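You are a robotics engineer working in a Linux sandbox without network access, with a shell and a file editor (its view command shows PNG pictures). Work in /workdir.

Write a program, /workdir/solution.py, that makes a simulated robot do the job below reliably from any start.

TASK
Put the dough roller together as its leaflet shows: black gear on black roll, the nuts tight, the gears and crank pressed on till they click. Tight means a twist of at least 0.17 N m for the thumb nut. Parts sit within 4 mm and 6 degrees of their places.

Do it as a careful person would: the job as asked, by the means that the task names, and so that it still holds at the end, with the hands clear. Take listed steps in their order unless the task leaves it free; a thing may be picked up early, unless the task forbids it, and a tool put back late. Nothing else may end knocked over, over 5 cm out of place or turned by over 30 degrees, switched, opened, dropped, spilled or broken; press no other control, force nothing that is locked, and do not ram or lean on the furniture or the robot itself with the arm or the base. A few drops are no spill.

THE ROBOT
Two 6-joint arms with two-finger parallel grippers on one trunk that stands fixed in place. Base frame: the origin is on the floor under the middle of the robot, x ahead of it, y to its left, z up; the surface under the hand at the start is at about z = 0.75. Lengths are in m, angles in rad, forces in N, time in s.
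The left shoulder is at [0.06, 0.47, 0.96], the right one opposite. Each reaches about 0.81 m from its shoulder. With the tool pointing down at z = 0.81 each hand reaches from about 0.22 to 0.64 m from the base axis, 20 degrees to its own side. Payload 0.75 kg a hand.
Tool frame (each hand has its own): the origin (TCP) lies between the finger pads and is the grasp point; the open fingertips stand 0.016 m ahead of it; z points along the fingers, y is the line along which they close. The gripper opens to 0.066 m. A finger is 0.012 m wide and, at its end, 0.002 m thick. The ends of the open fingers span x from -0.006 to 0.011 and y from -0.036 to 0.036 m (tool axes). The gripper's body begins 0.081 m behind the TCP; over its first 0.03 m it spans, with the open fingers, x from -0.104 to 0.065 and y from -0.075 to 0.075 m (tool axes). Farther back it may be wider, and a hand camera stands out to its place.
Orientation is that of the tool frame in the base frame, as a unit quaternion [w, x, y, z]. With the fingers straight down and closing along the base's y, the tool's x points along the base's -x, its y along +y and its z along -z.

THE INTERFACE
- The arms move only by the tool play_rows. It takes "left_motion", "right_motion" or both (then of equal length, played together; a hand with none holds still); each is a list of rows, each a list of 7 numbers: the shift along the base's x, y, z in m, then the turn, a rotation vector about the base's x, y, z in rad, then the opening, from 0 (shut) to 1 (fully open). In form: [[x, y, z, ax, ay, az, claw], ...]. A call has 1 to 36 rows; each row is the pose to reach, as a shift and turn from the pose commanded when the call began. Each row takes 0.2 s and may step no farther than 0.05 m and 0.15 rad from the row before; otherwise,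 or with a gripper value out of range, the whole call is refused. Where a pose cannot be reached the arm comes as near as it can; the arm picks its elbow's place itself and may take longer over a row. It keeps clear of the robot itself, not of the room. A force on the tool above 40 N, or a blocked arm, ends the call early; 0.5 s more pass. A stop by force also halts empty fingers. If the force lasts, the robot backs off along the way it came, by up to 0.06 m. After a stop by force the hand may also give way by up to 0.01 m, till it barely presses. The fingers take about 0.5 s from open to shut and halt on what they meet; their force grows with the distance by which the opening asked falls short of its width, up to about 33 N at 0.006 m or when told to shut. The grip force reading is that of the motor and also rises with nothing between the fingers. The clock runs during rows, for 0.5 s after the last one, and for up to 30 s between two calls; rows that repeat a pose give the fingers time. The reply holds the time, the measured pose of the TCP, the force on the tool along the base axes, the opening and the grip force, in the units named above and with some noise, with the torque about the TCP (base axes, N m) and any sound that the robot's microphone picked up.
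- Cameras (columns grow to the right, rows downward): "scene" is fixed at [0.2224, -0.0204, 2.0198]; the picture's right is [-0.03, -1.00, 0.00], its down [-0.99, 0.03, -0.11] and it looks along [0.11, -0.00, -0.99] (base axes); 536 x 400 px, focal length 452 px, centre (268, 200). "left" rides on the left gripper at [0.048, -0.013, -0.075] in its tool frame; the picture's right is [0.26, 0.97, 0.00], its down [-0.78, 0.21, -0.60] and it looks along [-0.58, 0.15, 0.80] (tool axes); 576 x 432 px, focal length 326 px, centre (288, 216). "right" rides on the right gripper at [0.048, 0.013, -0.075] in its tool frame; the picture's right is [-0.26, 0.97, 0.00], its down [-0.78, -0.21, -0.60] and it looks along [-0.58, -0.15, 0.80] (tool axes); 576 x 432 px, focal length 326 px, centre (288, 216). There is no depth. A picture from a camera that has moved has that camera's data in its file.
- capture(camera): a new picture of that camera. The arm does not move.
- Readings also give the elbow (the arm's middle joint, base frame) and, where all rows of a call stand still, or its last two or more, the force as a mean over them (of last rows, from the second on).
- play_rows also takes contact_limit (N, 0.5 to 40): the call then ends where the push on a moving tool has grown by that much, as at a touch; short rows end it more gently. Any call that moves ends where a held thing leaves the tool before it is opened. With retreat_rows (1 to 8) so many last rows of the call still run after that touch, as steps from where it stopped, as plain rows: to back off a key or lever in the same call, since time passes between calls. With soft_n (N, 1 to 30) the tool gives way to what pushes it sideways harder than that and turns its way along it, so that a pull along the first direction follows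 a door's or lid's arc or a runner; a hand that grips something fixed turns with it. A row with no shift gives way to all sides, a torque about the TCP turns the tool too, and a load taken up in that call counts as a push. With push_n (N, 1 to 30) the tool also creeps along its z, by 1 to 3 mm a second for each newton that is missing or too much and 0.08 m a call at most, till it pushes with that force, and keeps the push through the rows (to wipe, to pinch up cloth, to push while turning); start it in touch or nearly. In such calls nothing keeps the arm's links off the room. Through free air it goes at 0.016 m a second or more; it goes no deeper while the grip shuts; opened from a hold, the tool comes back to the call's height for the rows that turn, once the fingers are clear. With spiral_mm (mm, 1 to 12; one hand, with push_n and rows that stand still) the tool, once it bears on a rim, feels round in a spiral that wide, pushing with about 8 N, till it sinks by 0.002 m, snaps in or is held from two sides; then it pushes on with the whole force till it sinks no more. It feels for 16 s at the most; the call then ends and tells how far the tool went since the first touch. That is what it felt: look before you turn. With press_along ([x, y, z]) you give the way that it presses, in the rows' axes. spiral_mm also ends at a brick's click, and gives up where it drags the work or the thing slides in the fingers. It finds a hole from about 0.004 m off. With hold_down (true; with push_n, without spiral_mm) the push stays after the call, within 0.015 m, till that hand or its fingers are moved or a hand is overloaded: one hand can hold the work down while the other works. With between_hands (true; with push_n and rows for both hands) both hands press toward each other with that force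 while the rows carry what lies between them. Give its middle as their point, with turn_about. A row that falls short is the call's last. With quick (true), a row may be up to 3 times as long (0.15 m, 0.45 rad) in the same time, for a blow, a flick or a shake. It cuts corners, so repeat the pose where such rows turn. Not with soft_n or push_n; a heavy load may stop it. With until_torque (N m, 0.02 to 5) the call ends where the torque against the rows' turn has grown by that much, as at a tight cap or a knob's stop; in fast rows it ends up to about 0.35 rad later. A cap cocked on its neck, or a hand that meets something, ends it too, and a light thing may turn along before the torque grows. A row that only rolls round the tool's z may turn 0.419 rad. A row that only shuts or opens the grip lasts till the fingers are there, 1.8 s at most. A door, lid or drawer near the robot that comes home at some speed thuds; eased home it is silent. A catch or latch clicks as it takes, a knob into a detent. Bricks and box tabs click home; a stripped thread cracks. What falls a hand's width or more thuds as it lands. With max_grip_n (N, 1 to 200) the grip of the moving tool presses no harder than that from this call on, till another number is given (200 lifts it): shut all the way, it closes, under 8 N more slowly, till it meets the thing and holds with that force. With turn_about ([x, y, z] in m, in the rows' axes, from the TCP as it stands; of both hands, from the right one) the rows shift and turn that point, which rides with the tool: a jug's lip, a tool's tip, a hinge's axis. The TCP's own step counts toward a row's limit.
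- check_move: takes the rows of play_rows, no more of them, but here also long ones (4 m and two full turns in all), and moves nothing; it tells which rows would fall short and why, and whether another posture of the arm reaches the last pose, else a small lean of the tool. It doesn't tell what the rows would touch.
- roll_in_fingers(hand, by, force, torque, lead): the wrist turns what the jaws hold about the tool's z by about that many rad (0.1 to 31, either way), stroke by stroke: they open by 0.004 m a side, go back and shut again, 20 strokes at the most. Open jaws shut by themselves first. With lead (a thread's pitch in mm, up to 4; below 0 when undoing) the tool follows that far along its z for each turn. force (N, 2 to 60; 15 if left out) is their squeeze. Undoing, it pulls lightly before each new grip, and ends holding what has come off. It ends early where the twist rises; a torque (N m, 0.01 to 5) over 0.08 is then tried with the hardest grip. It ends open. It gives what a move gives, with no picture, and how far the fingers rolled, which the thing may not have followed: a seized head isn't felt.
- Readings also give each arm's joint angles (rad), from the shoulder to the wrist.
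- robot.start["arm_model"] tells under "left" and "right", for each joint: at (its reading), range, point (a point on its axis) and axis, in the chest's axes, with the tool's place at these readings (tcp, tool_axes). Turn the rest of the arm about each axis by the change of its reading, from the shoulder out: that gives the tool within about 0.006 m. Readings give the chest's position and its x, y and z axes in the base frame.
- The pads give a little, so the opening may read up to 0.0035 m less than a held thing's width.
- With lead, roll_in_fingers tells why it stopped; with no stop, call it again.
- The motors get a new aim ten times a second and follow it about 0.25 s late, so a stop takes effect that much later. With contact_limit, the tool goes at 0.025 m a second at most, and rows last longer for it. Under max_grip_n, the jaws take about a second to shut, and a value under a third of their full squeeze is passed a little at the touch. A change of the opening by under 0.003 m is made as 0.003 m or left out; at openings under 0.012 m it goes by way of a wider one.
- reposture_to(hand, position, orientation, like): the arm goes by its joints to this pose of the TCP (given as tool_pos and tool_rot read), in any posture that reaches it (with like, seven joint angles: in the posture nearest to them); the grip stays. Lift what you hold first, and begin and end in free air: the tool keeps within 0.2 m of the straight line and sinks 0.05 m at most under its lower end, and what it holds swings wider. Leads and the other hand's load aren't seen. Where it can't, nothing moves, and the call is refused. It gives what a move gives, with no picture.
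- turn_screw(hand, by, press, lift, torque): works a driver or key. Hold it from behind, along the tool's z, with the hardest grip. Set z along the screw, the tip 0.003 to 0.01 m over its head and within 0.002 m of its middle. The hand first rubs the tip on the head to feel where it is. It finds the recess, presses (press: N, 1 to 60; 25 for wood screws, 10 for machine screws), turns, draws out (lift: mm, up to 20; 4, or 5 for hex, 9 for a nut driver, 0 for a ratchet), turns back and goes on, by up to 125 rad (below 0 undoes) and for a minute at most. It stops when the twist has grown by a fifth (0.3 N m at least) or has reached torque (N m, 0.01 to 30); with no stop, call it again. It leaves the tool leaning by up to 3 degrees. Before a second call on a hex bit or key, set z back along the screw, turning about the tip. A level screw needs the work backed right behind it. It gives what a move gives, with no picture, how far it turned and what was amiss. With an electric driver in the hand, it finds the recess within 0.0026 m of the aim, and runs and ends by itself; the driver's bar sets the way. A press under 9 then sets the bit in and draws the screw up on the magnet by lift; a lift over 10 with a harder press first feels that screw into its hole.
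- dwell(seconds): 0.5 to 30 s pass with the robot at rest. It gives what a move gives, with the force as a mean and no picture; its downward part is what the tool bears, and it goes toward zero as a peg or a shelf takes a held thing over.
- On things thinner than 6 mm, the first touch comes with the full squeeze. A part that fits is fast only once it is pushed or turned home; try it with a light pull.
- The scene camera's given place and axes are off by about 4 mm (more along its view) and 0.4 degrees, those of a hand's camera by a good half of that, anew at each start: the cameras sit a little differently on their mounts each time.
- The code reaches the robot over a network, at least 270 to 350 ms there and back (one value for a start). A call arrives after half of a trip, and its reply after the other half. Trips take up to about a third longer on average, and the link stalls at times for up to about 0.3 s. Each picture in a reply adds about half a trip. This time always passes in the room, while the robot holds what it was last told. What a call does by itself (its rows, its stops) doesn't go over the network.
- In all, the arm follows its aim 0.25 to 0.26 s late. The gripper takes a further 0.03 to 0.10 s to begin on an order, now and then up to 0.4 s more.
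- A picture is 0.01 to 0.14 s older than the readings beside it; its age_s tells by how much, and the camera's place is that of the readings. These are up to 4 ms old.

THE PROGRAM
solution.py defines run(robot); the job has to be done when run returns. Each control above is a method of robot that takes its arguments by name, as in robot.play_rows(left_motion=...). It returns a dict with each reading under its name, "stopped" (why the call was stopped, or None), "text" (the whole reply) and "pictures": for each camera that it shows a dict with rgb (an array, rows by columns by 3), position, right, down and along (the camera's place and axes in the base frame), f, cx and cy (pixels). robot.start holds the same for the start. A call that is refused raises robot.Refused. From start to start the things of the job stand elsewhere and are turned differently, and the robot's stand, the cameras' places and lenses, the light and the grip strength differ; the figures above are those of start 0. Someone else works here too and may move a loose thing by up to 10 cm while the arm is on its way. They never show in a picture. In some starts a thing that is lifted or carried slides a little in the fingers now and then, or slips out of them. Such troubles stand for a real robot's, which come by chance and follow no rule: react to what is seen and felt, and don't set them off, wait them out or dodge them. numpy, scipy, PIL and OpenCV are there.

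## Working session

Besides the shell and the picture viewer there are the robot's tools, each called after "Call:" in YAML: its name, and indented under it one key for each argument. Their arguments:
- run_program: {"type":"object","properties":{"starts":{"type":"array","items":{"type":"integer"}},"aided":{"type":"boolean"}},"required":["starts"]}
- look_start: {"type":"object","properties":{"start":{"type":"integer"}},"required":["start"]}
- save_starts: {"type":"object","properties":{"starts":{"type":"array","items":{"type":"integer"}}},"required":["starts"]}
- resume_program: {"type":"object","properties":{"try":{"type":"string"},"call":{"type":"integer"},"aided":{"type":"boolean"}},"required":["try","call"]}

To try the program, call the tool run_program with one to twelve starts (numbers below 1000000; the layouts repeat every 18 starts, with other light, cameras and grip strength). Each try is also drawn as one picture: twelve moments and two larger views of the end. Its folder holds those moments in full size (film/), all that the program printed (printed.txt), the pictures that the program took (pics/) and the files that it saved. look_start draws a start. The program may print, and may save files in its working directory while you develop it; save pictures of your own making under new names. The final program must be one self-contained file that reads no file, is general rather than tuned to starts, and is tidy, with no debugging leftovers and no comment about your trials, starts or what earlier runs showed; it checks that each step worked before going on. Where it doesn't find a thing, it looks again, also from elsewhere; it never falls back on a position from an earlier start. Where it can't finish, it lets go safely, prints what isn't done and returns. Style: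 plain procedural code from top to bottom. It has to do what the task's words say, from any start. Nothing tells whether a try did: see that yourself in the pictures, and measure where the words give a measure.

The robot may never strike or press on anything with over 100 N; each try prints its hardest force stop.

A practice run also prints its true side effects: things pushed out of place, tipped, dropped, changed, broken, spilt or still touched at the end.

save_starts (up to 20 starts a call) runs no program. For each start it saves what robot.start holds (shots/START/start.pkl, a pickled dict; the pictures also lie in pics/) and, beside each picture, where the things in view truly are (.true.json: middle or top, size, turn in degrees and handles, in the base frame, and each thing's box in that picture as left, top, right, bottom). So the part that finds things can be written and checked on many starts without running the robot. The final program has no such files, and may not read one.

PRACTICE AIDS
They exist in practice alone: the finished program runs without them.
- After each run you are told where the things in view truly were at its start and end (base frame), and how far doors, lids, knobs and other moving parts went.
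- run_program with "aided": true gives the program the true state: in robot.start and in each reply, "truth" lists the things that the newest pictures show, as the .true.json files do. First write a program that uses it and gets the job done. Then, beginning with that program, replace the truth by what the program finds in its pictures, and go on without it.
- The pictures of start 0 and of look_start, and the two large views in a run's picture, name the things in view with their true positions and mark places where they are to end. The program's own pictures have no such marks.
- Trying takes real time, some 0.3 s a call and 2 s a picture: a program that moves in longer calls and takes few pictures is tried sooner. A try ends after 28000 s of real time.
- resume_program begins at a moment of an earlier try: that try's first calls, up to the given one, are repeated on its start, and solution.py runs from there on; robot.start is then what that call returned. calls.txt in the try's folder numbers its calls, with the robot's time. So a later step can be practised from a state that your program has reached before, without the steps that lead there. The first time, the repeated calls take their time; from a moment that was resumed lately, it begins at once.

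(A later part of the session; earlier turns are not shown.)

```bash
cd /workdir && cat src/85_frame.py src/90_job.py dev/full.py
```

```text
# ---------------------------------------------------------------- bringing the frame within reach

STUDS = np.array([(x, y, 0.114) for x in (-0.0701, 0.0701) for y in (-0.0441, 0.0441)])
FOOTPRINT = np.array([(x, y, 0) for x in np.linspace(-0.125, 0.125, 26) for y in np.linspace(-0.075, 0.075, 16)])


def working_place():
    """The place nearest to the frame's own from which each stud can be reached with a hand pointing straight down."""
    T = frame_pose()
    xs, ys, yaws = np.meshgrid(np.arange(TABLE['near'] + 0.06, T[0, 3] + 0.005, 0.005), T[1, 3] + np.arange(-0.09, 0.091, 0.005),
                               np.arctan2(T[1, 0], T[0, 0]) + np.radians(np.arange(-12, 12.1, 2)))
    places = poses(np.c_[xs.ravel(), ys.ravel(), np.full(xs.size, T[2, 3])], turns(2, yaws.ravel()))

    def placed(points):
        return points @ np.swapaxes(places[:, :3, :3], 1, 2) + places[:, None, :3, 3]
    reach = np.min([norm(placed(STUDS)[..., :2] - arm['shoulder'][:2]) for arm in ARMS.values()], 0).max(1)
    outline = placed(FOOTPRINT[[0, 7, 15, -16, -8, -1]])
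    cost = norm(places[:, :3, 3] - T[:3, 3]) + 0.1 * np.abs(yaws.ravel() + np.pi / 2) + 300 * np.maximum(reach - 0.555, 0) ** 2
    cost += 3 * np.maximum(TABLE['near'] + 0.004 - outline[..., 0].min(1), 0)
    for board in things_named('rack board', 'gear board'):
        gaps = (np.abs(apply(inv(board['T']), outline)[..., :2]) - board['shape']['solids'][0].max((0, 1))[:2]).max(-1).min(1)
        cost += 30 * np.maximum(0.012 - gaps, 0)
    return places[cost.argmin()]


def between_poses(A, B, count):
    return np.array([nudged(A, difference(B, A) * share) for share in np.linspace(0, 1, count)])


def corridor_to(place):
    return np.vstack([apply(T, FOOTPRINT) for T in between_poses(frame_pose(), place, 4)])


def frame_holds(place):
    """A grasp on the frame for each hand that suits the whole way to the place, with the hands clear of each other."""
    frame = things_named('frame')[0]
    cloud, stops, options = obstacles(frame), between_poses(frame['T'], place, 3), []
    for arm in ARMS.values():
        options.append([])
        for grasp in grasps_of(frame['shape']):
            stances = [stance(arm, T @ grasp['tools'][0], grasp, -0.002 * EZ, cloud) for T in stops]
            if all(q is not None for _, q in stances) and np.abs(stances[0][1] - stances[-1][1]).max() < 1.5:
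                qs = np.array([q for _, q in stances])
                options[-1].append(dict(arm=arm, grasp=grasp, q=qs[0], cost=grasp['cost'] + np.mean([cost for cost, _ in stances]),
                                        balls=arm_balls(arm, qs + joint_error(arm, qs))))
    pairs = [(a, b) for a in options[0] for b in options[1] if a['grasp']['point'][0] < 0 < b['grasp']['point'][0]
             and (norm(a['balls'][0][:, :, None] - b['balls'][0][:, None]) - a['balls'][1] - a['balls'][1][:, None]).min() > 0.015]
    if not pairs:
        raise Setback('no way to hold the frame')
    return min(pairs, key=lambda pair: pair[0]['cost'] + pair[1]['cost'])


def put_aside(thing, keep_out):
    """Moves a loose part to a free spot away from some points."""
    inspect(thing)
    grasps, cloud = grasps_of(thing['shape']), obstacles(thing)
    holds = cheapest_way(site(thing['T'], way_out(thing), grasps), None, staging(thing['shape'], grasps, cloud, keep_out), grasps, cloud)[1]
    if not holds:
        return draw_nearer(thing)
    pick(thing, holds[0])
    set_down(holds[0]['arm'], holds[1])


def drag(holds, place):
    """Slides the frame to a place with both hands."""
    frame, arms = things_named('frame')[0], [hold['arm'] for hold in holds]
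    for arm, hold in zip(arms, holds):
        arm['claw'] = hold['grasp']['opening'] / OPEN
        on_frame = hold['grasp']['tools'][0]
        travel(arm, straight(arm, backed(frame['T'] @ on_frame, STAND_OFF), 0.02, hold['q'])[-1])
        tool = frame_seen(look(arm['hand'])) @ on_frame
        glide(arm, backed(tool, 0.02), within=0.0015)
        glide(arm, tool, 0.005, 0.002)
    if all([grip(arm, hold['grasp']) for arm, hold in zip(arms, holds)]):
        start, lead = frame['T'], np.zeros(6)
        seats = [inv(start) @ tool_of(arm) for arm in arms]
        before = np.array([apply(tool_of(arm), (0, 0, 0.01)) for arm in arms])
        for _ in range(12):
            change = difference(place, frame['T'])
            note('  drag', change * [1000, 1000, 1000, 57, 57, 57], lead[:3] * 1000, [NOW['read'][h + '_contact_force'] for h in ARMS])  #dev
            if norm(change[:2]) < 0.003 and abs(change[5]) < 0.025:
                break
            goal = nudged(frame['T'], change * min(1, 0.05 / norm(change[:2])))
            stops = between_poses(frame['T'], nudged(goal, lead), 12)[1:]
            paths = {arm['hand']: aims_along(arm, [nearest_posture(arm, T @ on_frame, arm['q']) for T in stops])[0] for arm, on_frame in zip(arms, seats)}
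            stopped = play(paths)['stopped']
            after = np.array([apply(tool_of(arm), (0, 0, 0.01)) for arm in arms])
            spin = np.cross(unit(before[1] - before[0]), unit(after[1] - after[0]))[2]
            frame['T'] = nudged(start, np.r_[(after - before).mean(0) * (1, 1, 0), 0, 0, np.arcsin(spin)], before.mean(0))
            lead = np.clip(lead + 0.8 * difference(goal, frame['T']), -np.array([0.025, 0.015, 0, 0, 0, 0.1]), [0.025, 0.015, 0, 0, 0, 0.1])
            if stopped:
                break
        play({arm['hand']: [resting_aim(arm, arm['q'])] * 2 for arm in arms})
    for arm, hold in zip(arms, holds):
        let_go(arm, hold['grasp']['opening'])


def refit_frame():
    """Measures the frame anew with both hands' cameras and adds the pictures to their calibration."""
    frame, views = things_named('frame')[0], []
    for arm in ARMS.values():
        views += close_views(arm, apply(frame['T'], STUDS * (1, 1, 0.6)), 3, ())
    for reaches in ((16, 12, 8, 6, 4, 3), (4, 3, 2)):
        found = fit(views, frame['shape'], frame['T'], belief(LYING_FLAT), reaches, all_but(frame), 3)
        move_frame(found['T'])
        new = sightings_of(frame, views, found)
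        calibrate(SIGHTINGS + new, views)
    note('frame refit', found['edges'], np.array([s['misfit'] for s in new]), truth_error(frame['shape'], frame['T']))  #dev
    SIGHTINGS.extend(new)


def forget_frame():
    """What was seen of the frame so far still calibrates the arms, but no longer tells where the frame is."""
    frame = things_named('frame')[0]
    before = dict(frame)
    SIGHTINGS[:] = [dict(s, thing=before) if s['thing'] is frame else s for s in SIGHTINGS]


def find_frame_again():
    for arm in ARMS.values():
        park(arm)
    forget_frame()
    scene = look('scene')
    move_frame(find_landmark(scene, 'frame', clues([scene], KINDS['frame'], 1, (), 0.07)[0], 0.06, 44)['T'])
    THINGS.pop()
    refit_frame()


def bring_frame_near():
    place = working_place()
    corridor = corridor_to(place)
    for thing in loose_things():
        if cKDTree(corridor[:, :2]).query(apply(thing['T'], cloud_of(thing['shape']))[:, :2])[0].min() < 0.012:
            put_aside(thing, np.vstack([corridor + shift for shift in (0.03 * EY, -0.03 * EY, -0.08 * EX)]))
    holds = frame_holds(place)
    forget_frame()
    drag(holds, place)
    refit_frame()


# ---------------------------------------------------------------- the job

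def easiest_part(steps):
    """The part to fetch next for one of these seats; one that was left half in comes first."""
    name = steps[0]['name']
    for step in steps:
        if step['thing']:
            return step['thing']
    if not any(thing['state'] == 'loose' for thing in things_named(name)):
        take_stock(look_round(), 0.3)
    things = [thing for thing in things_named(name) if thing['state'] == 'loose']
    if not things:
        raise Setback(f'no {name} is to be seen')
    return things[0] if len(things) == 1 else min(things, key=lambda thing: min(plan(thing, steps)['cost'], 30) + thing.get('setbacks', 0))


def make_room(thing, steps):
    """Moves aside a loose part that keeps the hand from this one or from its seat; failing that, slides this one to a better place."""
    spots = np.array([middle_of(thing)] + [(frame_pose() @ step['T'])[:3, 3] for step in steps])
    others = sorted([other for other in loose_things() if other is not thing], key=lambda other: norm(spots - middle_of(other)).min())[:4]
    if plan(thing, steps, others)['cost'] == np.inf:
        return draw_nearer(thing)
    for ignored in [[other] for other in others] + [others[:count] for count in range(2, len(others) + 1)]:
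        if plan(thing, steps, ignored)['cost'] < np.inf:
            return put_aside(ignored[-1], (spots[:, None] + np.c_[circle(0.06), np.zeros(24)]).reshape(-1, 3))


def mount(arm, hold, step):
    """Puts the held part into its seat, lets go and checks it. A part that is left on its way in is marked as started."""
    thing, name, started = arm['held'], step['name'], arm['held'].get('started')
    if started:
        place = aligned(thing['shape'], step['T'], inv(frame_pose()) @ thing['T'])
    else:
        place = inv(frame_pose()) @ hold['T']
        come_before(arm, hold, place, step)
    thing['way'] = frame_pose()[:3, :3] @ step['way'] * (step['entry'] + 0.015)
    home = drive_home(arm, *start_in(arm, place, step, started), name)
    step['thing'], thing['started'] = thing, name in FASTENED
    let_go(arm, thing['grasp']['opening'])
    if name == 'crank':
        call('dwell', seconds=25)
    offset = check_seat(arm, thing, step)
    if offset is None and name in FASTENED and home:
        offset, thing['T'] = np.zeros(6), frame_pose() @ step['T']
    if offset is None:
        thing['started'] = False
    elif home and is_seated(step, offset):
        step['done'], thing['state'], thing['started'] = True, 'fixed', False
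    elif name in FASTENED:
        thing['started'] = norm(np.cross(offset[:3], step['way'])) < 0.004 and -offset[:3] @ step['way'] < step['entry'] - 0.003
    else:
        thing['started'] = name in ('tray', 'cover') and norm(offset[:3]) < 0.015


def work_on(steps):
    """One carry toward filling one of some seats for the same kind of part."""
    thing = easiest_part(steps)
    if thing.get('started'):
        steps = [step for step in steps if step['thing'] is thing]
    else:
        inspect(thing)
    thing['setbacks'] = thing.get('setbacks', 0) + 1
    way = plan(thing, steps)
    note('PLAN', steps[0]['name'], round(float(way['cost']), 1), *(way['cost'] < np.inf and (way['start']['arm']['hand'], way['start']['grasp']['point'] * 1000, way['start']['tool'][:3, 2], way['end']['tool'][:3, 2], way['step'] and way['step']['T'][:2, 3] * 1000) or ()))  #dev
    if way['cost'] == np.inf and thing.get('started'):
        raise Setback(f"no way to take hold of the {steps[0]['name']} again")
    if way['cost'] == np.inf:
        return make_room(thing, steps)
    if thing['setbacks'] in (4, 8, 12) and 'way' not in thing and norm((middle_of(thing) - nearer_arm(middle_of(thing))['shoulder'])[:2]) > 0.57:
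        return draw_nearer(thing)
    arm, step = way['start']['arm'], way['step']
    pick(thing, way['start'])
    for other in steps:
        other['thing'] = thing if thing.get('started') else None
    if not step:
        thing['setbacks'] -= 2
        return set_down(arm, way['end'])
    keep(cam='state', state=state(), call=NOW['calls'], tag='picked')  #dev
    mount(arm, way['end'], step)
    note('STEP', step['name'], 'done' if step['done'] else 'NOT DONE')  #dev
    keep(cam='state', state=state(), call=NOW['calls'], tag=step['name'])  #dev


def withdraw(arm):
    """Takes a hand out of a tight spot: a held part back along its way in, an empty hand back along its fingers."""
    thing = arm['held']
    if thing and not thing.get('started'):
        way, cloud = way_out(thing), obstacles()
        for _ in range(int(norm(way) / 0.015) + 3):
            if clearance(arm, arm['q'], arm['width'], cloud)[0] > 0.006:
                break
            glide(arm, shifted(tool_of(arm), -unit(way) * 0.015), 0.005)
    elif thing or arm['claw'] == 0 or clearance(arm, arm['q'], arm['width'], obstacles())[0] < 0.004:
        let_go(arm, max(arm['width'] + 0.008, 0.02))


def recover():
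    """After a setback: frees both hands and, if need be, finds the frame again."""
    for thing in things_named('tray', 'cover'):
        thing['started'] = False
    for arm in ARMS.values():
        for remedy in (check_grip, withdraw, lambda arm: arm['held'] and put_down(arm)):
            try:
                remedy(arm)
            except Setback as setback:
                note('RECOVERY SETBACK', setback)  #dev
    if things_named('frame')[0].pop('lost', False):
        find_frame_again()


def keep_trying(task, finished, attempts):
    for _ in range(attempts):
        if finished():
            break
        try:
            if any(arm['held'] for arm in ARMS.values()) or things_named('frame')[0].get('lost'):
                recover()
            else:
                task()
        except Setback as setback:
            note('SETBACK', setback)  #dev
            recover()
    return finished()


def assemble():
    for name in dict.fromkeys(step['name'] for step in STEPS):
        steps = [step for step in STEPS if step['name'] == name]
        if not keep_trying(lambda: work_on([step for step in steps if not step['done']]), lambda: all(step['done'] for step in steps), 6 + 6 * len(steps)):
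            return


def get_ready():
    views = survey()
    if take_stock(views, 0.45):
        take_stock(views + look_round(), 0.3)
    keep(cam='state', state=state(), call=NOW['calls'], tag='surveyed')  #dev
    keep_trying(bring_frame_near, lambda: norm(working_place()[:3, 3] - frame_pose()[:3, 3]) < 0.009, 5)
    keep(cam='state', state=state(), call=NOW['calls'], tag='ready')  #dev


def run(robot):
    LINK['robot'] = robot
    set_up_arms(robot.start)
    get_ready()
    assemble()
    for arm in ARMS.values():
        park(arm)
    missing = [step['name'] for step in STEPS if not step['done']]
    print('Not done: ' + ', '.join(missing) if missing else 'The dough roller is put together.')
def experiment(robot):
    if 'BLOB' not in globals(): get_ready()
    for name in dict.fromkeys(step['name'] for step in STEPS):
        steps = [step for step in STEPS if step['name'] == name]
        if not keep_trying(lambda: work_on([step for step in steps if not step['done']]), lambda: all(step['done'] for step in steps) or NOW['clock'] > 6500, 4 + 3 * len(steps)):
            note('GIVEN UP', name)
            if name in ('block', 'idler roll', 'drive roll', 'bar') or any(arm['held'] for arm in ARMS.values()): break
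    for arm in ARMS.values(): park(arm)
    print('not done', [step['name'] for step in STEPS if not step['done']], round(NOW['clock']))
```

```bash
cd /workdir && cat src/55_clearance.py src/65_survey.py dev/hooks.py; ls dev; cat dev/tr.sh dev/tw.sh dev/w12.py dev/w1.py
```

```text
# ---------------------------------------------------------------- keeping clear of things

TIP = 0.0166
OPEN = 0.066
# A finger's section at some places along the tool's z: z, x from, x to, y from, y to (y counted from half the opening).
FINGER = np.array([(-81, -21, 21, 3, 24), (-58.1, -21, 21, 3, 24), (-58, -32, 28, 6, 30), (-45, -32, 28, 6, 30),
                   (-30, -20.9, 16.9, 5.4, 24.3), (16.6, -1.7, 8.1, 0, 1.64)]) * MM
BODY = np.array([[(-42, -75, -110), (25, 75, -81)], [(25, -36, -110), (66, 36, -72)], [(-104, -35, -152), (40, 35, -98)],
                 [(-34, -34, -215), (34, 34, -110)]]) * MM


def hand_points(width):
    """Points on the fingers (the first 48) and on the gripper's body, in tool axes."""
    fingers = [(x, s * (y + width / 2), row[0]) for row in FINGER[::-1] for s in (1, -1) for x in row[1:3] for y in row[3:]]
    shares = np.indices((3, 3, 2)).reshape(3, -1).T / (2, 2, 1)
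    return np.vstack([fingers] + [low + shares * (high - low) for low, high in BODY])


def hand_gap(points, width):
    """About how far each point (tool axes) lies from the gripper. The body counts as a little bigger than it is."""
    x, y, z = points[..., 0], np.abs(points[..., 1]) - width / 2, points[..., 2]
    x0, x1, y0, y1 = (np.interp(z, FINGER[:, 0], FINGER[:, k]) for k in range(1, 5))
    gap = np.maximum.reduce([0.93 * (x0 - x), 0.97 * (x - x1), y0 - y, 0.9 * (y - y1), z - TIP, FINGER[0, 0] - z])
    for low, high in BODY:
        gap = np.minimum(gap, np.maximum(low - points, points - high).max(-1) - 0.003)
    return gap


def room_gap(points):
    """How far points lie from the table, the boards, the wall, the leaflet and the robot's own platform."""
    gap = np.minimum.reduce([points[..., 2] - floor_under(points), points[..., 1] - TABLE['right'] - 0.002,
                             np.maximum(points[..., 0] - 0.19, points[..., 2] - 0.845)])
    for thing in things_named('leaflet'):
        gap = np.minimum(gap, depth_outside(thing['shape'], apply(inv(thing['T']), points).reshape(-1, 3)).reshape(gap.shape) - 0.012)
    return gap


def cloud_of(shape):
    """Points about 3 mm apart on a shape, without the flat top of a board."""
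    if 'cloud' not in shape:
        points = np.vstack([shape['edge'], shape['skin']])
        points = points[points[:, 2] > {'rack board': 8.1 * MM, 'gear board': 8.1 * MM, 'frame': 11.6 * MM}.get(shape['name'], -1)]
        shape['cloud'] = points[np.unique(np.floor(points / 0.003), axis=0, return_index=True)[1]]
    return shape['cloud']


def obstacles(*ignored):
    """Points on all things that stand or lie on the table."""
    return np.vstack([np.zeros((1, 3))] + [apply(thing['T'], cloud_of(thing['shape'])) for thing in THINGS if thing['state'] != 'held'
                                           and thing['shape']['name'] != 'leaflet' and all(thing is not other for other in ignored)])


def other_arm(arm):
    return ARMS['left' if arm['hand'] == 'right' else 'right']


def nearby(cloud, points, margin):
    return cloud[np.all((cloud > points.min(0) - margin) & (cloud < points.max(0) + margin), 1)]


def hand_room(tools, width, cloud, enough=0.03):
    """The least gap between the gripper and the things round it, at each tool pose. The fingertips may come closest."""
    placed = hand_points(width) @ np.swapaxes(tools[:, :3, :3], 1, 2) + tools[:, None, :3, 3]
    gaps = (room_gap(placed) + np.r_[[0.003] * 8, [0] * 40, [-0.004] * 72]).min(1)
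    for k in range(len(tools) if len(cloud) else 0):
        gaps[k] = min(gaps[k], hand_gap(apply(inv(tools[k]), nearby(cloud, placed[k], enough)), width).min(initial=enough))
    return gaps


def arm_room(arm, qs, alone=False):
    """The least gap between the arm's links and the room or the robot itself, at each posture."""
    balls, radii = arm_balls(arm, qs + joint_error(arm, qs))
    gaps = (room_gap(balls[:, 3:14]) - radii[3:14]).min(1)
    own = np.maximum(norm(balls[:, 13:, :2] - arm['shoulder'][:2]) - 0.11, balls[:, 13:, 2] - 1.02) - radii[13:]
    gaps = np.minimum(gaps, own.min(1))
    if not alone:
        other = other_arm(arm)
        theirs = arm_balls(other, other['q'] + joint_error(other, other['q']))[0]
        gaps = np.minimum(gaps, (norm(balls[:, :, None] - theirs) - radii - radii[:, None]).min((1, 2)))
    return gaps


def clearance(arm, qs, width, cloud):
    """The least gap at each posture between the arm, with what it holds, and all else. A load has to stay over the table."""
    qs, load = np.reshape(qs, (-1, 6)), other_arm(arm)['held']
    tools = tool_pose(arm, qs)
    if load:
        cloud = np.vstack([cloud, apply(load['T'], cloud_of(load['shape']))])
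    gaps = np.minimum(hand_room(tools, width, cloud), arm_room(arm, qs))
    if arm['held']:
        shape = arm['held']['shape']
        for k, T in enumerate(tools @ arm['held']['in hand']):
            corners = apply(T, shape['corners'])
            gaps[k] = min(gaps[k], room_gap(corners).min(), apply(T, shape['middle'])[0] - TABLE['near'] + 0.01,
                          depth_outside(shape, apply(inv(T), nearby(cloud, corners, 0.03)[::3])).min(initial=0.03))
    return gaps


def joint_line(a, b, step=0.06):
    return a + np.linspace(0, 1, int(np.abs((b - a) * (1, 1, 1, 0.6, 0.6, 0.4)).max() / step) + 2)[:, None] * (b - a)


def route(arm, goal, width):
    """Corners of a way through free air, by joints, from where the arm is to the goal; None if there is none."""
    cloud, start = obstacles(), arm['q']
    ends = clearance(arm, [start, goal], width, cloud) - 0.002

    def is_free(a, b):
        qs = joint_line(a, b)
        needed = np.minimum(0.022, np.min(ends + 0.04 * norm((qs[:, None] - [start, goal])[..., :5]), 1))
        return all(np.all(clearance(arm, qs[k::4], width, cloud) > needed[k::4]) for k in (2, 0, 1, 3) if k < len(qs))
    if is_free(start, goal):
        return [goal]
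    rng = np.random.default_rng(0)
    raised = np.array([0, -1, 0.3, 0, 0.3, 0])
    for amount in (0.15, 0.3, 0.5):
        for corners in ([(start + goal) / 2 + amount * raised], [start + amount * raised, goal + amount * raised]):
            corners = list(np.clip(corners, LOW + 0.15, HIGH - 0.08)) + [goal]
            if all(is_free(a, b) for a, b in zip([start] + corners, corners)):
                return corners
    trees = [[start]], [[goal]]
    for attempt in range(150):
        mine, theirs = trees[attempt % 2], trees[1 - attempt % 2]
        branch = mine[rng.integers(len(mine))]
        corner = np.clip(branch[-1] + rng.uniform(0, 0.4) * raised + rng.normal(0, rng.uniform(0.05, 0.5), 6), LOW + 0.15, HIGH - 0.08)
        if is_free(branch[-1], corner):
            mine.append(branch + [corner])
            for other in sorted(theirs, key=lambda b: norm(b[-1] - corner))[:2]:
                if is_free(corner, other[-1]):
                    way = mine[-1] + other[::-1]
                    return (way[::-1] if attempt % 2 else way)[1:]
    return None


# ---------------------------------------------------------------- looking round

RNG = np.random.default_rng(1)
SIGHTINGS = []
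SPOT_IN_PICTURE = unit([0, -0.25, 1])


def viewpoints(arm, targets, distances, steepness, margin, tries=600, lowest=0):
    """Random postures in which the hand's camera looks at one of the targets from free air."""
    azimuth, elevation = RNG.uniform(0, 2 * np.pi, tries), np.radians(RNG.uniform(*steepness, tries))
    R = turns(2, azimuth) @ turns(1, np.pi / 2 + elevation) @ turns(2, RNG.uniform(0, 2 * np.pi, tries))
    eyes = np.reshape(targets, (-1, 3))[RNG.integers(np.size(targets) // 3, size=tries)] - R[:, :, 2] * RNG.uniform(*distances, (tries, 1))
    tools = poses(eyes, R @ upright_turn(SPOT_IN_PICTURE)) @ inv(arm['mount'])
    qs = postures(arm, tools[(tools[:, 2, :] @ np.c_[hand_points(OPEN), np.ones(120)].T).min(1) > lowest]).reshape(-1, 6)
    qs = qs[(np.abs(qs[:, 4]) > 0.3) & (np.abs(qs[:, 3]) < 1.9) & (qs[:, 2] > 0.45)][:tries // 4]
    return qs[clearance(arm, qs, OPEN, obstacles()[::4]) > margin] if len(qs) else qs


def joint_distance(qs, q):
    return norm((qs - q) * (2, 2, 1.5, 1, 1.5, 0.6))


def visit(arm, qs):
    """Takes a picture from each posture that can be reached, the nearest first."""
    views, qs = [], list(qs)
    park(other_arm(arm))
    while qs:
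        try:
            travel(arm, qs.pop(int(joint_distance(np.array(qs), arm['q']).argmin())))
            views.append(look(arm['hand']))
        except Setback:
            pass
    return views


def sharpness_over(view, cells):
    rays = view['T'][:3, 3] - cells
    return in_sight(view, cells) * np.minimum(0.36 / norm(rays), 1) ** 2 * unit(rays)[:, 2] ** 2


def sweep(arm, cells, wanted, count):
    """Pictures that between them show these cells of the table; wanted tells how much each cell still needs."""
    park(other_arm(arm))
    qs = viewpoints(arm, cells, (0.3, 0.42), (55, 90), 0.025, 1500, 0.93)
    if not len(qs):
        return []
    covers = np.array([sharpness_over(dict(arm['sample view'], T=T), cells) for T in tool_pose(arm, qs) @ arm['mount']])
    chosen = []
    for _ in range(count):
        best = np.argmax(covers @ wanted)
        chosen.append(qs[best])
        wanted *= 1 - 0.75 * covers[best]
        covers[joint_distance(qs, qs[best]) < 0.6] = 0
    return visit(arm, chosen)


def table_cells():
    cells = MAP[::8, ::8].reshape(-1, 3).astype(float)
    return cells[on_table(cells, 0) & (cells[:, 0] < TABLE['near'] + 0.53) & (cells[:, 1] < TABLE['right'] + 1.13)]


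def survey():
    """Finds the frame and what stands round it, calibrates both arms on them and returns pictures of the whole table."""
    for arm in ARMS.values():
        reposture(arm, resting_aim(arm, arm['q']) - (0, 0.15, 0, 0, 0, 0))
        reposture(arm, resting_aim(arm, parking_posture(arm)))
    scene = look('scene')
    TABLE.update(right=-0.75)
    frame = find_landmark(scene, 'frame', clues([scene], KINDS['frame'], 1, (), 0.07)[0], 0.06, 36)
    for name, offset, reach in (('rack board', (0, 0.29, 0), 0.11), ('gear board', (0, -0.35, 0), 0.11), ('leaflet', (0.29, -0.04, 0), 0.12)):
        find_landmark(scene, name, frame['T'][:3, 3] + offset, reach, 26)
    TABLE.update(right=-0.56)
    views = [scene]
    sightings = sightings_of(frame, views, fit(views, frame['shape'], frame['T'], belief(LYING_FLAT), (3, 2), doubt=3))
    for arm in ARMS.values():
        qs = viewpoints(arm, middle_of(frame), (0.27, 0.36), (42, 90), 0.028, 2000, 0.96)
        chosen = [qs[joint_distance(qs, arm['q']).argmin()]]
        while len(chosen) < 6:
            chosen.append(qs[np.min([joint_distance(qs, q) for q in chosen], 0).argmax()])
        seen = visit(arm, chosen)
        find_mount(arm, seen)
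        arm['sample view'] = dict(seen[0], image=None, joints=dict(seen[0]['joints']))
        sightings += [sighting for view in seen for sighting in sight_frame(frame, view)]
        views += seen
    calibrate(sightings, views)
    find_table(views)
    cells = table_cells()
    wanted = np.prod([1 - 0.5 * sharpness_over(view, cells) for view in views], 0)
    for arm, count in ((ARMS['right'], 7), (ARMS['left'], 4)):
        views += sweep(arm, cells, wanted, count)
    for reaches in ((8, 6, 4, 3, 2), (3, 2)):
        sightings = []
        for thing in things_named('frame', 'rack board', 'gear board'):
            sightings += sightings_of(thing, views, fit(views, thing['shape'], thing['T'], belief(LYING_FLAT), reaches, all_but(thing), 3))
        calibrate(sightings, views)
    find_table(views)
    SIGHTINGS.extend(sightings)
    return views


def look_round(centre=None, radius=0.0):
    """New pictures of the whole table, or of what lies within a radius of a spot."""
    cells = table_cells()
    cells = cells if centre is None else cells[norm(cells - centre) < radius]
    wanted, views = np.ones(len(cells)), []
    for arm in ARMS.values() if centre is None else [nearer_arm(centre)]:
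        arm['claw'] = 1.0
        views += sweep(arm, cells, wanted, 6 if centre is None else 4) if len(cells) else []
    return views


PARTS = {'cover': 1, 'guard': 1, 'block': 2, 'bar': 2, 'idler roll': 1, 'drive roll': 1, 'black gear': 1, 'white gear': 1, 'crank': 1,
         'nut': 4, 'tray': 1, 'chute': 1}


def take_stock(views, least):
    """Adds the parts that the views show to the known things. Returns the names of those still missing."""
    for name, count in PARTS.items():
        missing = count - len(things_named(name))
        for found in find(views, name, missing) if missing else ():
            note('stock', name, round(found['quality'], 2), truth_error(KINDS[name], found['T']))  #dev
            if found['quality'] > least:
                THINGS.append(dict(shape=KINDS[name], T=settled(KINDS[name], found['T']), state='loose', views=[]))
    return [name for name, count in PARTS.items() if len(things_named(name)) < count]


def nearer_arm(spot):
    return min(ARMS.values(), key=lambda arm: norm(spot - arm['shoulder']))


def close_views(arm, points, count, others, taken=()):
    """Pictures of some points from near by, each from another side than the pictures already taken."""
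    spot = points.mean(0)
    radius = norm(points - spot).max()
    park(other_arm(arm))
    arm['claw'] = 1.0
    for farther in (0, 0.06, 0.12):
        qs = viewpoints(arm, spot, (0.11 + 0.8 * radius + farther, 0.16 + 1.6 * radius + farther), (32, 82), 0.016, 1600)
        if len(qs) > 12:
            break
    qs = qs[np.argsort(joint_distance(qs, arm['q']))[:50]]
    cameras = tool_pose(arm, qs) @ arm['mount']
    rays = cameras[:, :3, 3] - spot
    merits = np.array([unblocked(dict(arm['sample view'], T=T), points, others).mean() ** 2 for T in cameras]) / norm(rays)
    merits *= (0.5 + unit(rays)[:, 2]) / (1 + 0.15 * joint_distance(qs, arm['q']))
    sides, chosen = [unit(view['T'][:3, 3] - spot) for view in taken], []
    while len(chosen) < min(count, len(qs)):
        k = np.argmax(merits * np.prod([np.minimum(norm(unit(rays) - side) / 0.7, 1) for side in sides], 0))
        chosen.append(qs[k])
        sides.append(unit(rays[k]))
    return visit(arm, chosen)


def marks_of(thing):
    return apply(thing['T'], thing['shape']['edge'][evenly(np.arange(len(thing['shape']['edge'])), 24)])


def inspect(thing):
    """Looks closely at a loose part to learn how it lies. If it is no longer there, it is searched for."""
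    shape, others = thing['shape'], all_but(thing)
    for attempt in range(4):
        arm, views = nearer_arm(middle_of(thing)), []
        for count in (2, 1):
            views += close_views(arm, marks_of(thing), count, others, views)
            found = examine(views, shape, middle_of(thing), 0.008 + 0.3 * shape['radius'], others, [thing['T']])
            note('inspect', shape['name'], round(found['quality'], 2), found['quality'] and truth_error(shape, found['T']))  #dev
            found['quality'] and snap('inspect', found['views'], shape, found['seen'])  #dev
            if not 0.25 < found['quality'] < 0.6:
                break
        if found['quality'] > 0.45 - 0.03 * attempt:
            thing.update(T=settled(shape, found['T']), views=found['views'])
            return
        search(thing, look_round(middle_of(thing), 0.14) if attempt == 0 else look_round())
    raise Setback(f"the {shape['name']} is not to be found")


def search(thing, views):
    """Looks for a part that is no longer where it was."""
    for found in find(views, thing['shape']['name'], 1, all_but(thing)):
        note('search', thing['shape']['name'], round(found['quality'], 2), truth_error(thing['shape'], found['T']))  #dev
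        if found['quality'] > 0.3:
            thing['T'] = settled(thing['shape'], found['T'])
            thing.pop('way', None)


# ======== dev hooks
import pickle, time, traceback, sys
np.set_printoptions(precision=2, suppress=True, linewidth=170)
LOGF = open('log.pkl', 'wb'); TR = open('trace.txt', 'w', buffering=1); NOW = dict(clock=0, calls=0, pics=0, read=None, truth=None)
def note(*a): print(f"[{NOW['calls']} {NOW['clock']:.0f}s cpu{time.process_time():.0f} p{NOW['pics']}]", *a, file=TR)
def keep(**d): pickle.dump(d, LOGF); LOGF.flush()
def state():
    return dict(arms={h: {k: v for k, v in a.items() if k not in ('held', 'sample view')} for h, a in ARMS.items()}, scene=SCENE_CALIBRATION.copy(), table=dict(TABLE), casts=dict(CASTS),
                things=[dict({k: v for k, v in t.items() if k not in ('shape', 'views', 'taken from')}, name=t['shape']['name']) for t in THINGS], held={h: [t is a['held'] for t in THINGS] for h, a in ARMS.items()},
                steps=[next((k for k, t in enumerate(THINGS) if t is step['thing']), None) for step in STEPS], done=[step['done'] for step in STEPS])
class Spy:
    def __init__(s, r): s.r = r; s.Refused = r.Refused; s.start = r.start; NOW['read'] = r.start
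    def __getattr__(s, name):
        def f(**kw):
            NOW['calls'] += 1
            try: r = getattr(s.r, name)(**kw)
            except s.Refused as e: NOW['calls'] -= 1; note('REFUSED', name, e, kw.get('like'), ARMS[kw['hand']]['q'] if 'hand' in kw else ''); raise
            if r.get('truth'): NOW['truth'] = r['truth']
            if name == 'capture':
                p = dict(r['pictures'][kw['camera']]); p['rgb'] = cv2.imencode('.png', p['rgb'])[1]
                keep(cam=kw['camera'], pic=p, read={k: v for k, v in NOW['read'].items() if k not in ('pictures', 'arm_model', 'truth')}, truth=r.get('truth'), state=state(), call=NOW['calls'], where=[f.name for f in traceback.extract_stack()[-7:-1]])
                NOW['pics'] += 1
            else:
                NOW['read'] = r; NOW['clock'] = r['clock']
                extra = [l for l in r['text'].split('\n') if not l.startswith(('left_', 'right_', 'clock', 'chest', 'left joints allow', 'right joints allow', 'stops so far')) and l.strip()]
                if r['stopped'] or extra or name not in ('play_rows', 'reposture_to'): note(name, r['stopped'], ' | '.join(extra)[:400])
                NOW['extra'] = extra
            return r
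        return f
def begin(robot):
    LINK['robot'] = r = Spy(robot)
    if 'BLOB' in globals():
        import base64, zlib
        s = pickle.loads(zlib.decompress(base64.b64decode(BLOB))); NOW['calls'] = s['call']; s = s['state']
        start = r.dwell(seconds=0.5); set_up_arms(dict(start, pictures={h: r.capture(camera=h)['pictures'][h] for h in ('left', 'right')}))
        SCENE_CALIBRATION[:] = s['scene']; TABLE.update(s['table']); CASTS.update(s['casts'])
        for t in s['things']: THINGS.append(dict(t, shape=KINDS[t['name']], views=[]))
        for h, a in ARMS.items():
            a.update(s['arms'][h]); a['aim'] = None
            a['held'] = next((t for t, k in zip(THINGS, s['held'][h]) if k), None)
        take_readings(start)
        for h, a in ARMS.items():
            w = a['width']; a['width'] = OPEN; a['sample view'] = dict(look(h), image=None); a['width'] = w
        for step, k in zip(STEPS, s.get('steps', [])): step['thing'] = None if k is None else THINGS[k]
        for step, k in zip(STEPS, s.get('done', [])): step['done'] = k
    else: set_up_arms(robot.start)
def run(robot):
    begin(robot)
    try: experiment(robot)
    except BaseException: note(traceback.format_exc()); print('EXC', traceback.format_exc().split('\n')[-2][:150])
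    keep(cam='state', state=state())
NAMES={'frame':'roller frame','tray':'flour catcher','guard':'finger guard','chute':'feed chute','block':'bearing block','bar':'clamp bar','cover':'gear cover','nut':'thumb nut','white gear':'white roll gear','black gear':'black roll gear','drive roll':'drive roll','idler roll':'idler roll','crank':'crank'}
TRUTH = {}; SNAPS = []
def truth_of(name, c):
    tt = [t for t in (NOW['truth'] or []) if NAMES[name] in t['name']]
    return min(tt, key=lambda t: norm(c - t['centre'])) if tt else None
def truth_error(shape, T):
    c = apply(T, shape['middle']); t = truth_of(shape['name'], c)
    return f"at {np.round(c * 1000)} up {T[2, :3]}" + (f" err {np.round((c - t['centre']) * 1000)} tilt {t.get('tilt')}" if t else '')
def truth_seat(step):
    f = truth_of('frame', np.zeros(3)); c = apply(frame_pose() @ step['T'], KINDS[step['name']]['middle']); t = truth_of(step['name'], c)
    if not (f and t): return None
    F = pose(np.array(f['centre']) * (1, 1, 0) + 0.75 * EZ, frame_pose()[:3, :3])
    return np.round((apply(inv(F), t['centre']) - apply(step['T'], KINDS[step['name']]['middle'])) * 1000, 1), t.get('tilt'), t.get('turn')
def snap(tag, views, shape, seen, others=()):
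    for view, T in zip(views, seen):
        im = (255 * (np.clip((view['image'] / 15.) ** 2 - 8, 0, 255) / 255) ** 0.8).astype(np.uint8)
        idx = edges_in_view(view, shape, T, others)[0]
        keep(cam='snap', tag=tag + ' ' + shape['name'], call=NOW['calls'], jpg=cv2.imencode('.jpg', im, [cv2.IMWRITE_JPEG_QUALITY, 88])[1], uv=project(view, apply(T, shape['edge'][idx]))[0].astype(np.float32))
def pic(tag, hand):
    v = look(hand); im = (255 * (np.clip((v['image'] / 15.) ** 2 - 8, 0, 255) / 255) ** 0.8).astype(np.uint8)
    keep(cam='snap', tag=tag, call=NOW['calls'], jpg=cv2.imencode('.jpg', im, [cv2.IMWRITE_JPEG_QUALITY, 88])[1], uv=np.zeros((0, 2))); return v
def in_frame(arm): return apply(inv(frame_pose()), tool_of(arm)[:3, 3]) * 1000
def felt(arm): r = NOW['read']; h = arm['hand']; return f"F {r[h + '_contact_force']} T {r[h + '_torque']} w {r[h + '_gripper_width']} g {r[h + '_grasp_force']}"
def truths(name): return [(np.round(np.array(t['centre']) * 1000, 1), {k: v for k, v in t.items() if k not in ('centre', 'name', 'size', 'box', 'boxes', 'top')}) for t in NOW['truth'] or [] if NAMES[name] in t['name']]
FORCE_SECOND = []
def where(arm, T, way):
    P = tool_of(arm) @ arm['held']['in hand']; d = difference(inv(frame_pose()) @ P, inv(frame_pose()) @ T) * 1000
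    return '(%.1f %.1f %.1f)' % tuple(d[:3])
base0.py
boards.pkl
c1.py
cal0.pkl
cal1.pkl
cal2.pkl
cal3.pkl
cal4.pkl
cal5.pkl
cal6.pkl
cal7.pkl
cal8.pkl
e1.py
ed.py
en.py
f1.pkl
f1.py
f2.py
f3.pkl
f3.py
f4.py
f5.pkl
f5.py
full.py
g1.py
g2.py
g3.py
g4.py
g5.py
hooks.py
ids.py
j1.py
j2.py
j3.py
j4.py
j5.py
j6.py
j7.py
j8.py
k0.py
k1.py
k2.py
kin.py
leaf.py
lg.py
lib.py
lint.py
mfit.py
mock.py
mont.py
p0.py
p1.py
p2.py
p3.py
p4.py
p5.py
p6.py
p7.pkl
p7.py
p8.py
plot.py
res.sh
s1.py
sn.py
sv.py
t1.py
t2.py
t3.py
t4.py
t5.py
t6.py
t7.py
t8.py
t9.py
things0.pkl
things1.pkl
things2.pkl
things3.pkl
things4.pkl
things5.pkl
things6.pkl
things7.pkl
things8.pkl
tr.sh
tw.sh
u1.py
u2.py
u3.py
u4.py
u5.py
ve.py
w1.py
w10.py
w11.py
w12.py
w2.py
w3.py
w4.py
w5.py
w6.py
w7.py
w8.py
w9.py
x1.py
x2.py
x3.py
x4.py
x5.py
x6.py
x9.py
z1.py
z2.py
z3.py
z4.py
z5.py
z6.py
#!/bin/bash
# tr.sh RUN START [pattern] [width]: compact trace
f=$(printf "/workdir/runs/%03d_start%s/trace.txt" $1 $2)
grep -E "${3:-PLAN|SETBACK|STEP|  seat|Traceback|Error|jammed}" $f | sed -E 's/ cpu[0-9]+ p[0-9]+//; s/ +/ /g; s/\[ /[/g; s/array//g; s/-0\. /0 /g' | cut -c1-${4:-170}
#!/bin/bash
# tw.sh RUN START a b [exclude regex] [width]: trace window
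f=$(printf "/workdir/runs/%03d_start%s/trace.txt" $1 $2)
awk -F'[][ ]' -v a=$3 -v b=$4 '$2>=a && $2<=b' $f | sed -E 's/ [0-9]+s cpu[0-9]+ p[0-9]+//; s/ +/ /g; s/\[ /[/g; s/array//g; s/-0\. /0 /g; s/([0-9]\.[0-9])[0-9]+( |\])/\1\2/g' | grep -vE "${5:-line_up}" | cut -c1-${6:-150}
exec(open('dev/lib.py').read());LOUD[0]=0
def at(run,s,c): 
    L=[l for l in stream(run,s) if 'state' in l and l.get('call',1e9)<=c];p=[l for l in L if 'pic' in l]
    S={}
    for h in ('left','right'):
        l=[l for l in p if l['cam']==h][2];v=view_at(l);S[h]=dict(v,image=None)
    enter_state(L[-1] if c<1e8 else stream(run,s)[-1])
    for h in S: ARMS[h]['sample view']=S[h]
def why(arm,thing):
    points=marks_of(thing);spot=points.mean(0);radius=norm(points-spot).max()
    a=viewpoints(arm,spot,(0.11+0.8*radius,0.16+1.6*radius),(32,82),-1,1600)
    c=clearance(arm,a,OPEN,obstacles()[::4]) if len(a) else np.zeros(0)
    ok=a[c>0.016]
    print(thing['shape']['name'],arm['hand'],spot,'reachable',len(a),'clear',len(ok),'routes',[route(arm,q,OPEN) is not None for q in ok[:3]],'own clearance',clearance(arm,arm['q'],OPEN,obstacles())*1000)
if __name__=='__main__':
  for s,name in ((0,'nut'),(8,'nut'),(6,'crank')):
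    at(19,s,1e9);t=min([t for t in things_named(name) if t['state']=='loose'],key=lambda t:norm(middle_of(t)-(0.28,0,0.76)))
    print(s,[a['q'] for a in ARMS.values()])
    for arm in ARMS.values(): why(arm,t)
  for s,c in ((4,199),(4,780),(5,454),(6,201),(6,879)):
    at(19,s,c);arm=[a for a in ARMS.values() if a['held']][0];why(other_arm(arm),arm['held'])
# w1.py RUN START STEP [CALL]: why is there no plan
exec(open('dev/t9.py').read().split("if __name__=='__main__':\n  n=int")[0])
L=[l for l in stream(sys.argv[1],sys.argv[2]) if 'state' in l and l.get('call',1e9)<=float(sys.argv[4] if len(sys.argv)>4 else 1e9)];enter_state(L[-1]);s=STEPS[int(sys.argv[3])];nm=s['name']
print('frame',frame_pose()[:3,3],frame_pose()[:3,0],TABLE)
for t in things_named(nm):
    if t['state']=='fixed': continue
    t['state']='loose';grasps,cloud=grasps_of(t['shape']),obstacles(t);c=apply(t['T'],t['shape']['corners'])
    print(nm,'at',middle_of(t)*1000,'d',[round(float(norm((middle_of(t)-a['shoulder'])[:2])),3) for a in ARMS.values()],'up',t['T'][2,:3],'x',t['T'][:3,0],'low',round((c[:,2]-floor_under(c)).min()*1000,1));print('  start',*feas(site(t['T'],way_out(t),grasps),grasps,cloud));print('  goal',*feas(seat_site([s],grasps),grasps,cloud))
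if len(sys.argv)>5:
    where=site(t['T'],way_out(t),grasps);n=0
    for k,h,g,tw in sorted(zip(*np.nonzero(np.isfinite(where['costs']))),key=lambda i:where['costs'][i]+grasps[i[2]]['cost'])[:8]:
        tool=where['places'][k]@grasps[g]['tools'][tw];arm=ARMS[HANDS[h]];way=where['way']
        tools = np.array([tool, backed(tool, STAND_OFF / 3), backed(tool, STAND_OFF), shifted(tool, -way / 2), shifted(tool, -way)]);qs=postures(arm,tools)
        print(HANDS[h],tool[:3,2],qs[0,0],arm_room(arm,qs[:,0],True)*1000,hand_room(tools,grasps[g]['opening'],cloud)*1000,[(o['shape']['name'],round(hand_room(tools[:1],grasps[g]['opening'],apply(o['T'],cloud_of(o['shape'])))[0]*1000,1)) for o in all_but(t) if hand_room(tools[:1],grasps[g]['opening'],apply(o['T'],cloud_of(o['shape'])))[0]<0.003])
```

```bash
cd /workdir && cat src/30_kinematics.py; sed -n 1,400p src/40_vision.py | grep -n -A2 '^def ' | grep -v '^--' | cut -c1-190
```

```text
# ---------------------------------------------------------------- the arms' geometry

LOW = np.array([-3.054, -1.815, 0.196, -3.054, -1.832, -3.054])
HIGH = np.array([3.054, 1.2217, 3.106, 3.054, 2.199, 3.054])
LINKS = np.array([[0, 0, 0], [0.0595, 0, 0.3], [0, 0, 0.2], [0, 0, 0.1], [0, 0, 0.1048], [0, 0, 0.095]])
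# Spread of what is calibrated: joint offsets, bending under load, play in the gears, and the tool's seat.
CALIBRATION_SPREAD = np.r_[[0.03] * 6, 0.003, 0.003, 0.005, 0.02, 0.02, 0.02, [0.005] * 6, [0.0007] * 3, [0.004] * 3]
ARMS = {}


def turns(axis, angles):
    """Turns about one of the coordinate axes, for an array of angles."""
    R = np.zeros(np.shape(angles) + (3, 3))
    i, j = (axis + 1) % 3, (axis + 2) % 3
    R[..., axis, axis] = 1
    R[..., i, i] = R[..., j, j] = np.cos(angles)
    R[..., j, i] = np.sin(angles)
    R[..., i, j] = -R[..., j, i]
    return R


def poses(p, R):
    T = np.zeros(np.broadcast_shapes(np.shape(p)[:-1], np.shape(R)[:-2]) + (4, 4))
    T[..., :3, :3], T[..., :3, 3], T[..., 3, 3] = R, p, 1
    return T


def chain(arm, q):
    """The flange pose and the joints' places and axes, for joint angles of any array shape."""
    p, R, places, axes = np.zeros(q.shape[:-1] + (3,)) + arm['shoulder'], np.eye(3), [], []
    for j, axis in enumerate((2, 1, 1, 2, 1, 2)):
        sign = arm['side'] if axis == 2 else 1
        R = R @ turns(axis, sign * q[..., j])
        places.append(p)
        axes.append(sign * R[..., axis])
        p = p + R @ LINKS[j]
    return poses(p, R), np.stack(places, -2), np.stack(axes, -2)


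def gravity_load(arm, q):
    """The torque that the arm's weight puts on each joint."""
    T, P, A = chain(arm, q)
    masses = ((0.8, 0.35 * P[..., 1, :] + 0.65 * P[..., 2, :]), (0.3, P[..., 2:4, :].mean(-2)), (0.4, P[..., 3:5, :].mean(-2)),
              (0.1, P[..., 4:6, :].mean(-2)), (0.6, T[..., :3, :] @ (-0.01, 0, -0.11, 1)))
    load = np.zeros(q.shape)
    for last, (mass, centre) in enumerate(masses, 1):
        load += (np.arange(6) <= last) * np.sum(A * np.cross(centre[..., None, :] - P, -9.81 * mass * EZ), -1)
    return load


def joint_error(arm, q):
    """True joint angles less their readings."""
    x, load = arm['calibration'], gravity_load(arm, q)
    return x[:6] + x[6:12] * load + x[12:18] * np.tanh(load / 0.05)


def tool_seat(arm):
    return pose(arm['calibration'][18:21], turn(arm['calibration'][21:]))


def tool_pose(arm, q):
    """Where the tool truly is at these joint readings."""
    return chain(arm, q + joint_error(arm, q))[0] @ tool_seat(arm)


def postures(arm, tools):
    """Joint readings for tool poses, with the wrist bent either way: (n, 2, 6); NaN where out of reach."""
    T = np.reshape(tools, (-1, 4, 4)) @ inv(tool_seat(arm))
    wrist = T[:, :3, 3] - 0.1998 * T[:, :3, 2] - arm['shoulder']
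    upper, fore, kink = np.hypot(0.0595, 0.3), 0.3, np.arctan2(0.0595, 0.3)
    cosine = (norm(wrist) ** 2 - upper ** 2 - fore ** 2) / (2 * upper * fore)
    bend = np.arccos(np.clip(cosine, -1, 1))
    yaw = np.arctan2(wrist[:, 1], wrist[:, 0])
    lift = np.arctan2(norm(wrist[:, :2]), wrist[:, 2]) - np.arctan2(fore * np.sin(bend), upper + fore * np.cos(bend)) - kink
    M = np.swapaxes(turns(2, yaw) @ turns(1, lift + bend + kink), 1, 2) @ T[:, :3, :3]
    s = arm['side']
    q = np.stack([np.c_[s * yaw, lift, bend + kink, s * np.arctan2(k * M[:, 1, 2], k * M[:, 0, 2]),
                        k * np.arccos(np.clip(M[:, 2, 2], -1, 1)), s * np.arctan2(k * M[:, 2, 1], -k * M[:, 2, 0])] for k in (1, -1)], 1)
    q = q - joint_error(arm, q - joint_error(arm, q))
    q[(cosine > 0.995)[:, None] | np.any((q < LOW + 0.05) | (q > HIGH - (0.05, 0.012, 0.05, 0.05, 0.05, 0.05)), -1)] = np.nan
    return q


def jacobian(arm, q, point):
    """How a point that rides on the tool shifts and turns with each joint."""
    _, P, A = chain(arm, q)
    return np.c_[np.cross(A, point - P), A].T


def joints_at(arm, q, flange):
    """Joint readings, which come rounded, sharpened by the reading of the flange's pose."""
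    T, spreads = chain(arm, q)[0], np.repeat([8e-5, 1e-3], 3)
    J = jacobian(arm, q, T[:3, 3]) / spreads[:, None]
    return q + np.linalg.solve(J.T @ J + np.eye(6) / 5e-4 ** 2, J.T @ (difference(flange, T) / spreads))


def camera_as_given(picture):
    u, _, v = np.linalg.svd(np.array([picture['right'], picture['down'], picture['along']]).T)
    return pose(picture['position'], u @ v)


def take_readings(reply):
    for hand, arm in ARMS.items():
        w, x, y, z = reply[hand + '_tool_rot']
        flange = pose(reply[hand + '_tool_pos'], Rotation.from_quat([x, y, z, w]).as_matrix())
        q = np.delete(reply[hand + '_joint angles'], 2)
        arm.update(q=joints_at(arm, q, flange), width=reply[hand + '_gripper_width'])


def set_up_arms(start):
    for hand, s in (('left', -1), ('right', 1)):
        u, _, v = np.linalg.svd([[-0.2565 * s, -0.7754, -0.577], [0.9665, -0.2055 * s, -0.1533 * s], [0, -0.597, 0.8022]])
        ARMS[hand] = dict(hand=hand, side=s, shoulder=np.array([0.06, -0.47 * s, 0.96]), calibration=np.zeros(24),
                          mount=pose((0.0476, 0.0128 * s, -0.0745), u @ v), held=None, aim=None, claw=1.0, trim=np.zeros((2, 6)))
    take_readings(start)
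12:def project(view, points):
13-    """Pixels and depths of points in the base frame."""
14-    P = (points - view['T'][:3, 3]) @ view['T'][:3, :3]
18:def pixels(image, uv):
19-    uv = np.asarray(uv, np.float32)
20-    grid = uv if uv.ndim == 3 else uv[None]
24:def in_sight(view, points):
25-    """Whether points lie in the part of the picture that the robot itself leaves free."""
26-    uv, depth = project(view, points)
31:def finger_poses(tool, width):
32-    """The second finger is the mirror image of the first."""
33-    return [tool @ np.diag([1, s, 1, 1]) @ pose((0, width / 2, 0)) for s in (1, -1)]
36:def paint_over(view, image, points, margin):
37-    """Blanks the convex outline of some points."""
38-    uv, depth = project(view, points)
45:def place_view(view):
46-    """Works out the camera's true pose and which pixels the robot itself leaves free."""
47-    arm = view['arm']
66:def make_view(camera, picture):
67-    """A picture with its colour cast taken out, and where it was taken from."""
68-    arm = ARMS.get(camera)
87:def arm_balls(arm, q):
88-    """Balls that roughly fill the arm and its gripper."""
89-    T, P, _ = chain(arm, q)
97:def colour_share(view, samples, colour):
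98-    """How far (0 to 1) samples of the picture show this colour."""
99-    def ramp(x, none, full):
121:def edge_strength(slope):
122-    return slope ** 2 / (slope ** 2 + 2.5 ** 2)
123-
125:def unblocked(view, points, others):
126-    """Whether the camera has a free sight of each point, past the robot and past other things."""
127-    free, eye = in_sight(view, points), view['T'][:3, 3]
139:def evenly(index, count):
140-    return index[np.linspace(0, len(index) - 1, count).astype(int)] if len(index) else np.zeros(count, int)
141-
143:def colour_probes(shape, eye, edges, margin):
144-    """Points that should show the shape's main colour, and points just beside its outline that should not."""
145-    skin = np.flatnonzero((shape['colour'] == shape['tint']) & (np.sum(shape['normal'] * unit(eye - shape['skin']), 1) > 0.25))
154:def probes(shape, direction):
155-    """What to look for from one of the set directions: 90 edge points, their ways, 40 points inside and 30 outside."""
156-    if direction not in shape['probes']:
169:def evidence_maps(view, near, size, colour):
170-    """The picture as the virtual camera near sees it: eight maps of edges by their direction, and one of the colour."""
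171-    grid = np.stack(np.meshgrid(np.arange(size), np.arange(size)), -1)
189:def scan(view, shape, guesses, reach, count):
190-    """The best of many guessed poses, each tried at all shifts across the line of sight up to reach: [(score, pose)]."""
191-    eye = view['T'][:3, 3]
222:def aligned(shape, T, like):
223-    """Of the poses that look the same as T, the one nearest to like."""
224-    if shape['round_about'] is not None:
233:def mismatch(shape, T, other):
234-    """How far the shape's corners lie apart between two poses, at the most."""
235-    return norm(apply(aligned(shape, T, other), shape['corners']) - apply(other, shape['corners'])).max()
240:def edges_in_view(view, shape, T, others):
241-    eye = apply(inv(T), view['T'][:3, 3])
242-    index, outline = visible_edges(shape, eye)
251:def edge_matches(view, shape, T, index, outline, growth, reach):
252-    """For each edge sample: the three strongest edges across it (offset, weight), and how it moves with the pose and the outline's growth."""
253-    points = apply(T, shape['edge'][index])
270:def lever(pivot, point):
271-    """Turns a nudge about the pivot into the same nudge about the point."""
272-    L = np.eye(6)
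277:def camera_doubt(view, point, scale=1):
278-    """Covariance of a pose at this point that comes from the doubt about the camera's own pose."""
279-    L = lever(view['T'][:3, 3], point)
283:def belief(spreads, R=np.eye(3)):
284-    """The information matrix of a pose with these spreads (three shifts, three turns) along the axes R."""
285-    A = np.kron(np.eye(2), R)
289:def fit(views, shape, T, prior, reaches=(6, 4, 3, 2), others=(), doubt=1):
290-    """Refines a pose on the edges in some views. Each view may see it a little shifted, as its camera's pose is not exact,
291-    and with its outline a little grown or shrunk, as blur does that."""
326:def colour_fit(view, shape, T, others):
327-    """How much of the shape's colour lies inside its outline, and how much beside it."""
328-    eye = apply(inv(T), view['T'][:3, 3])
```

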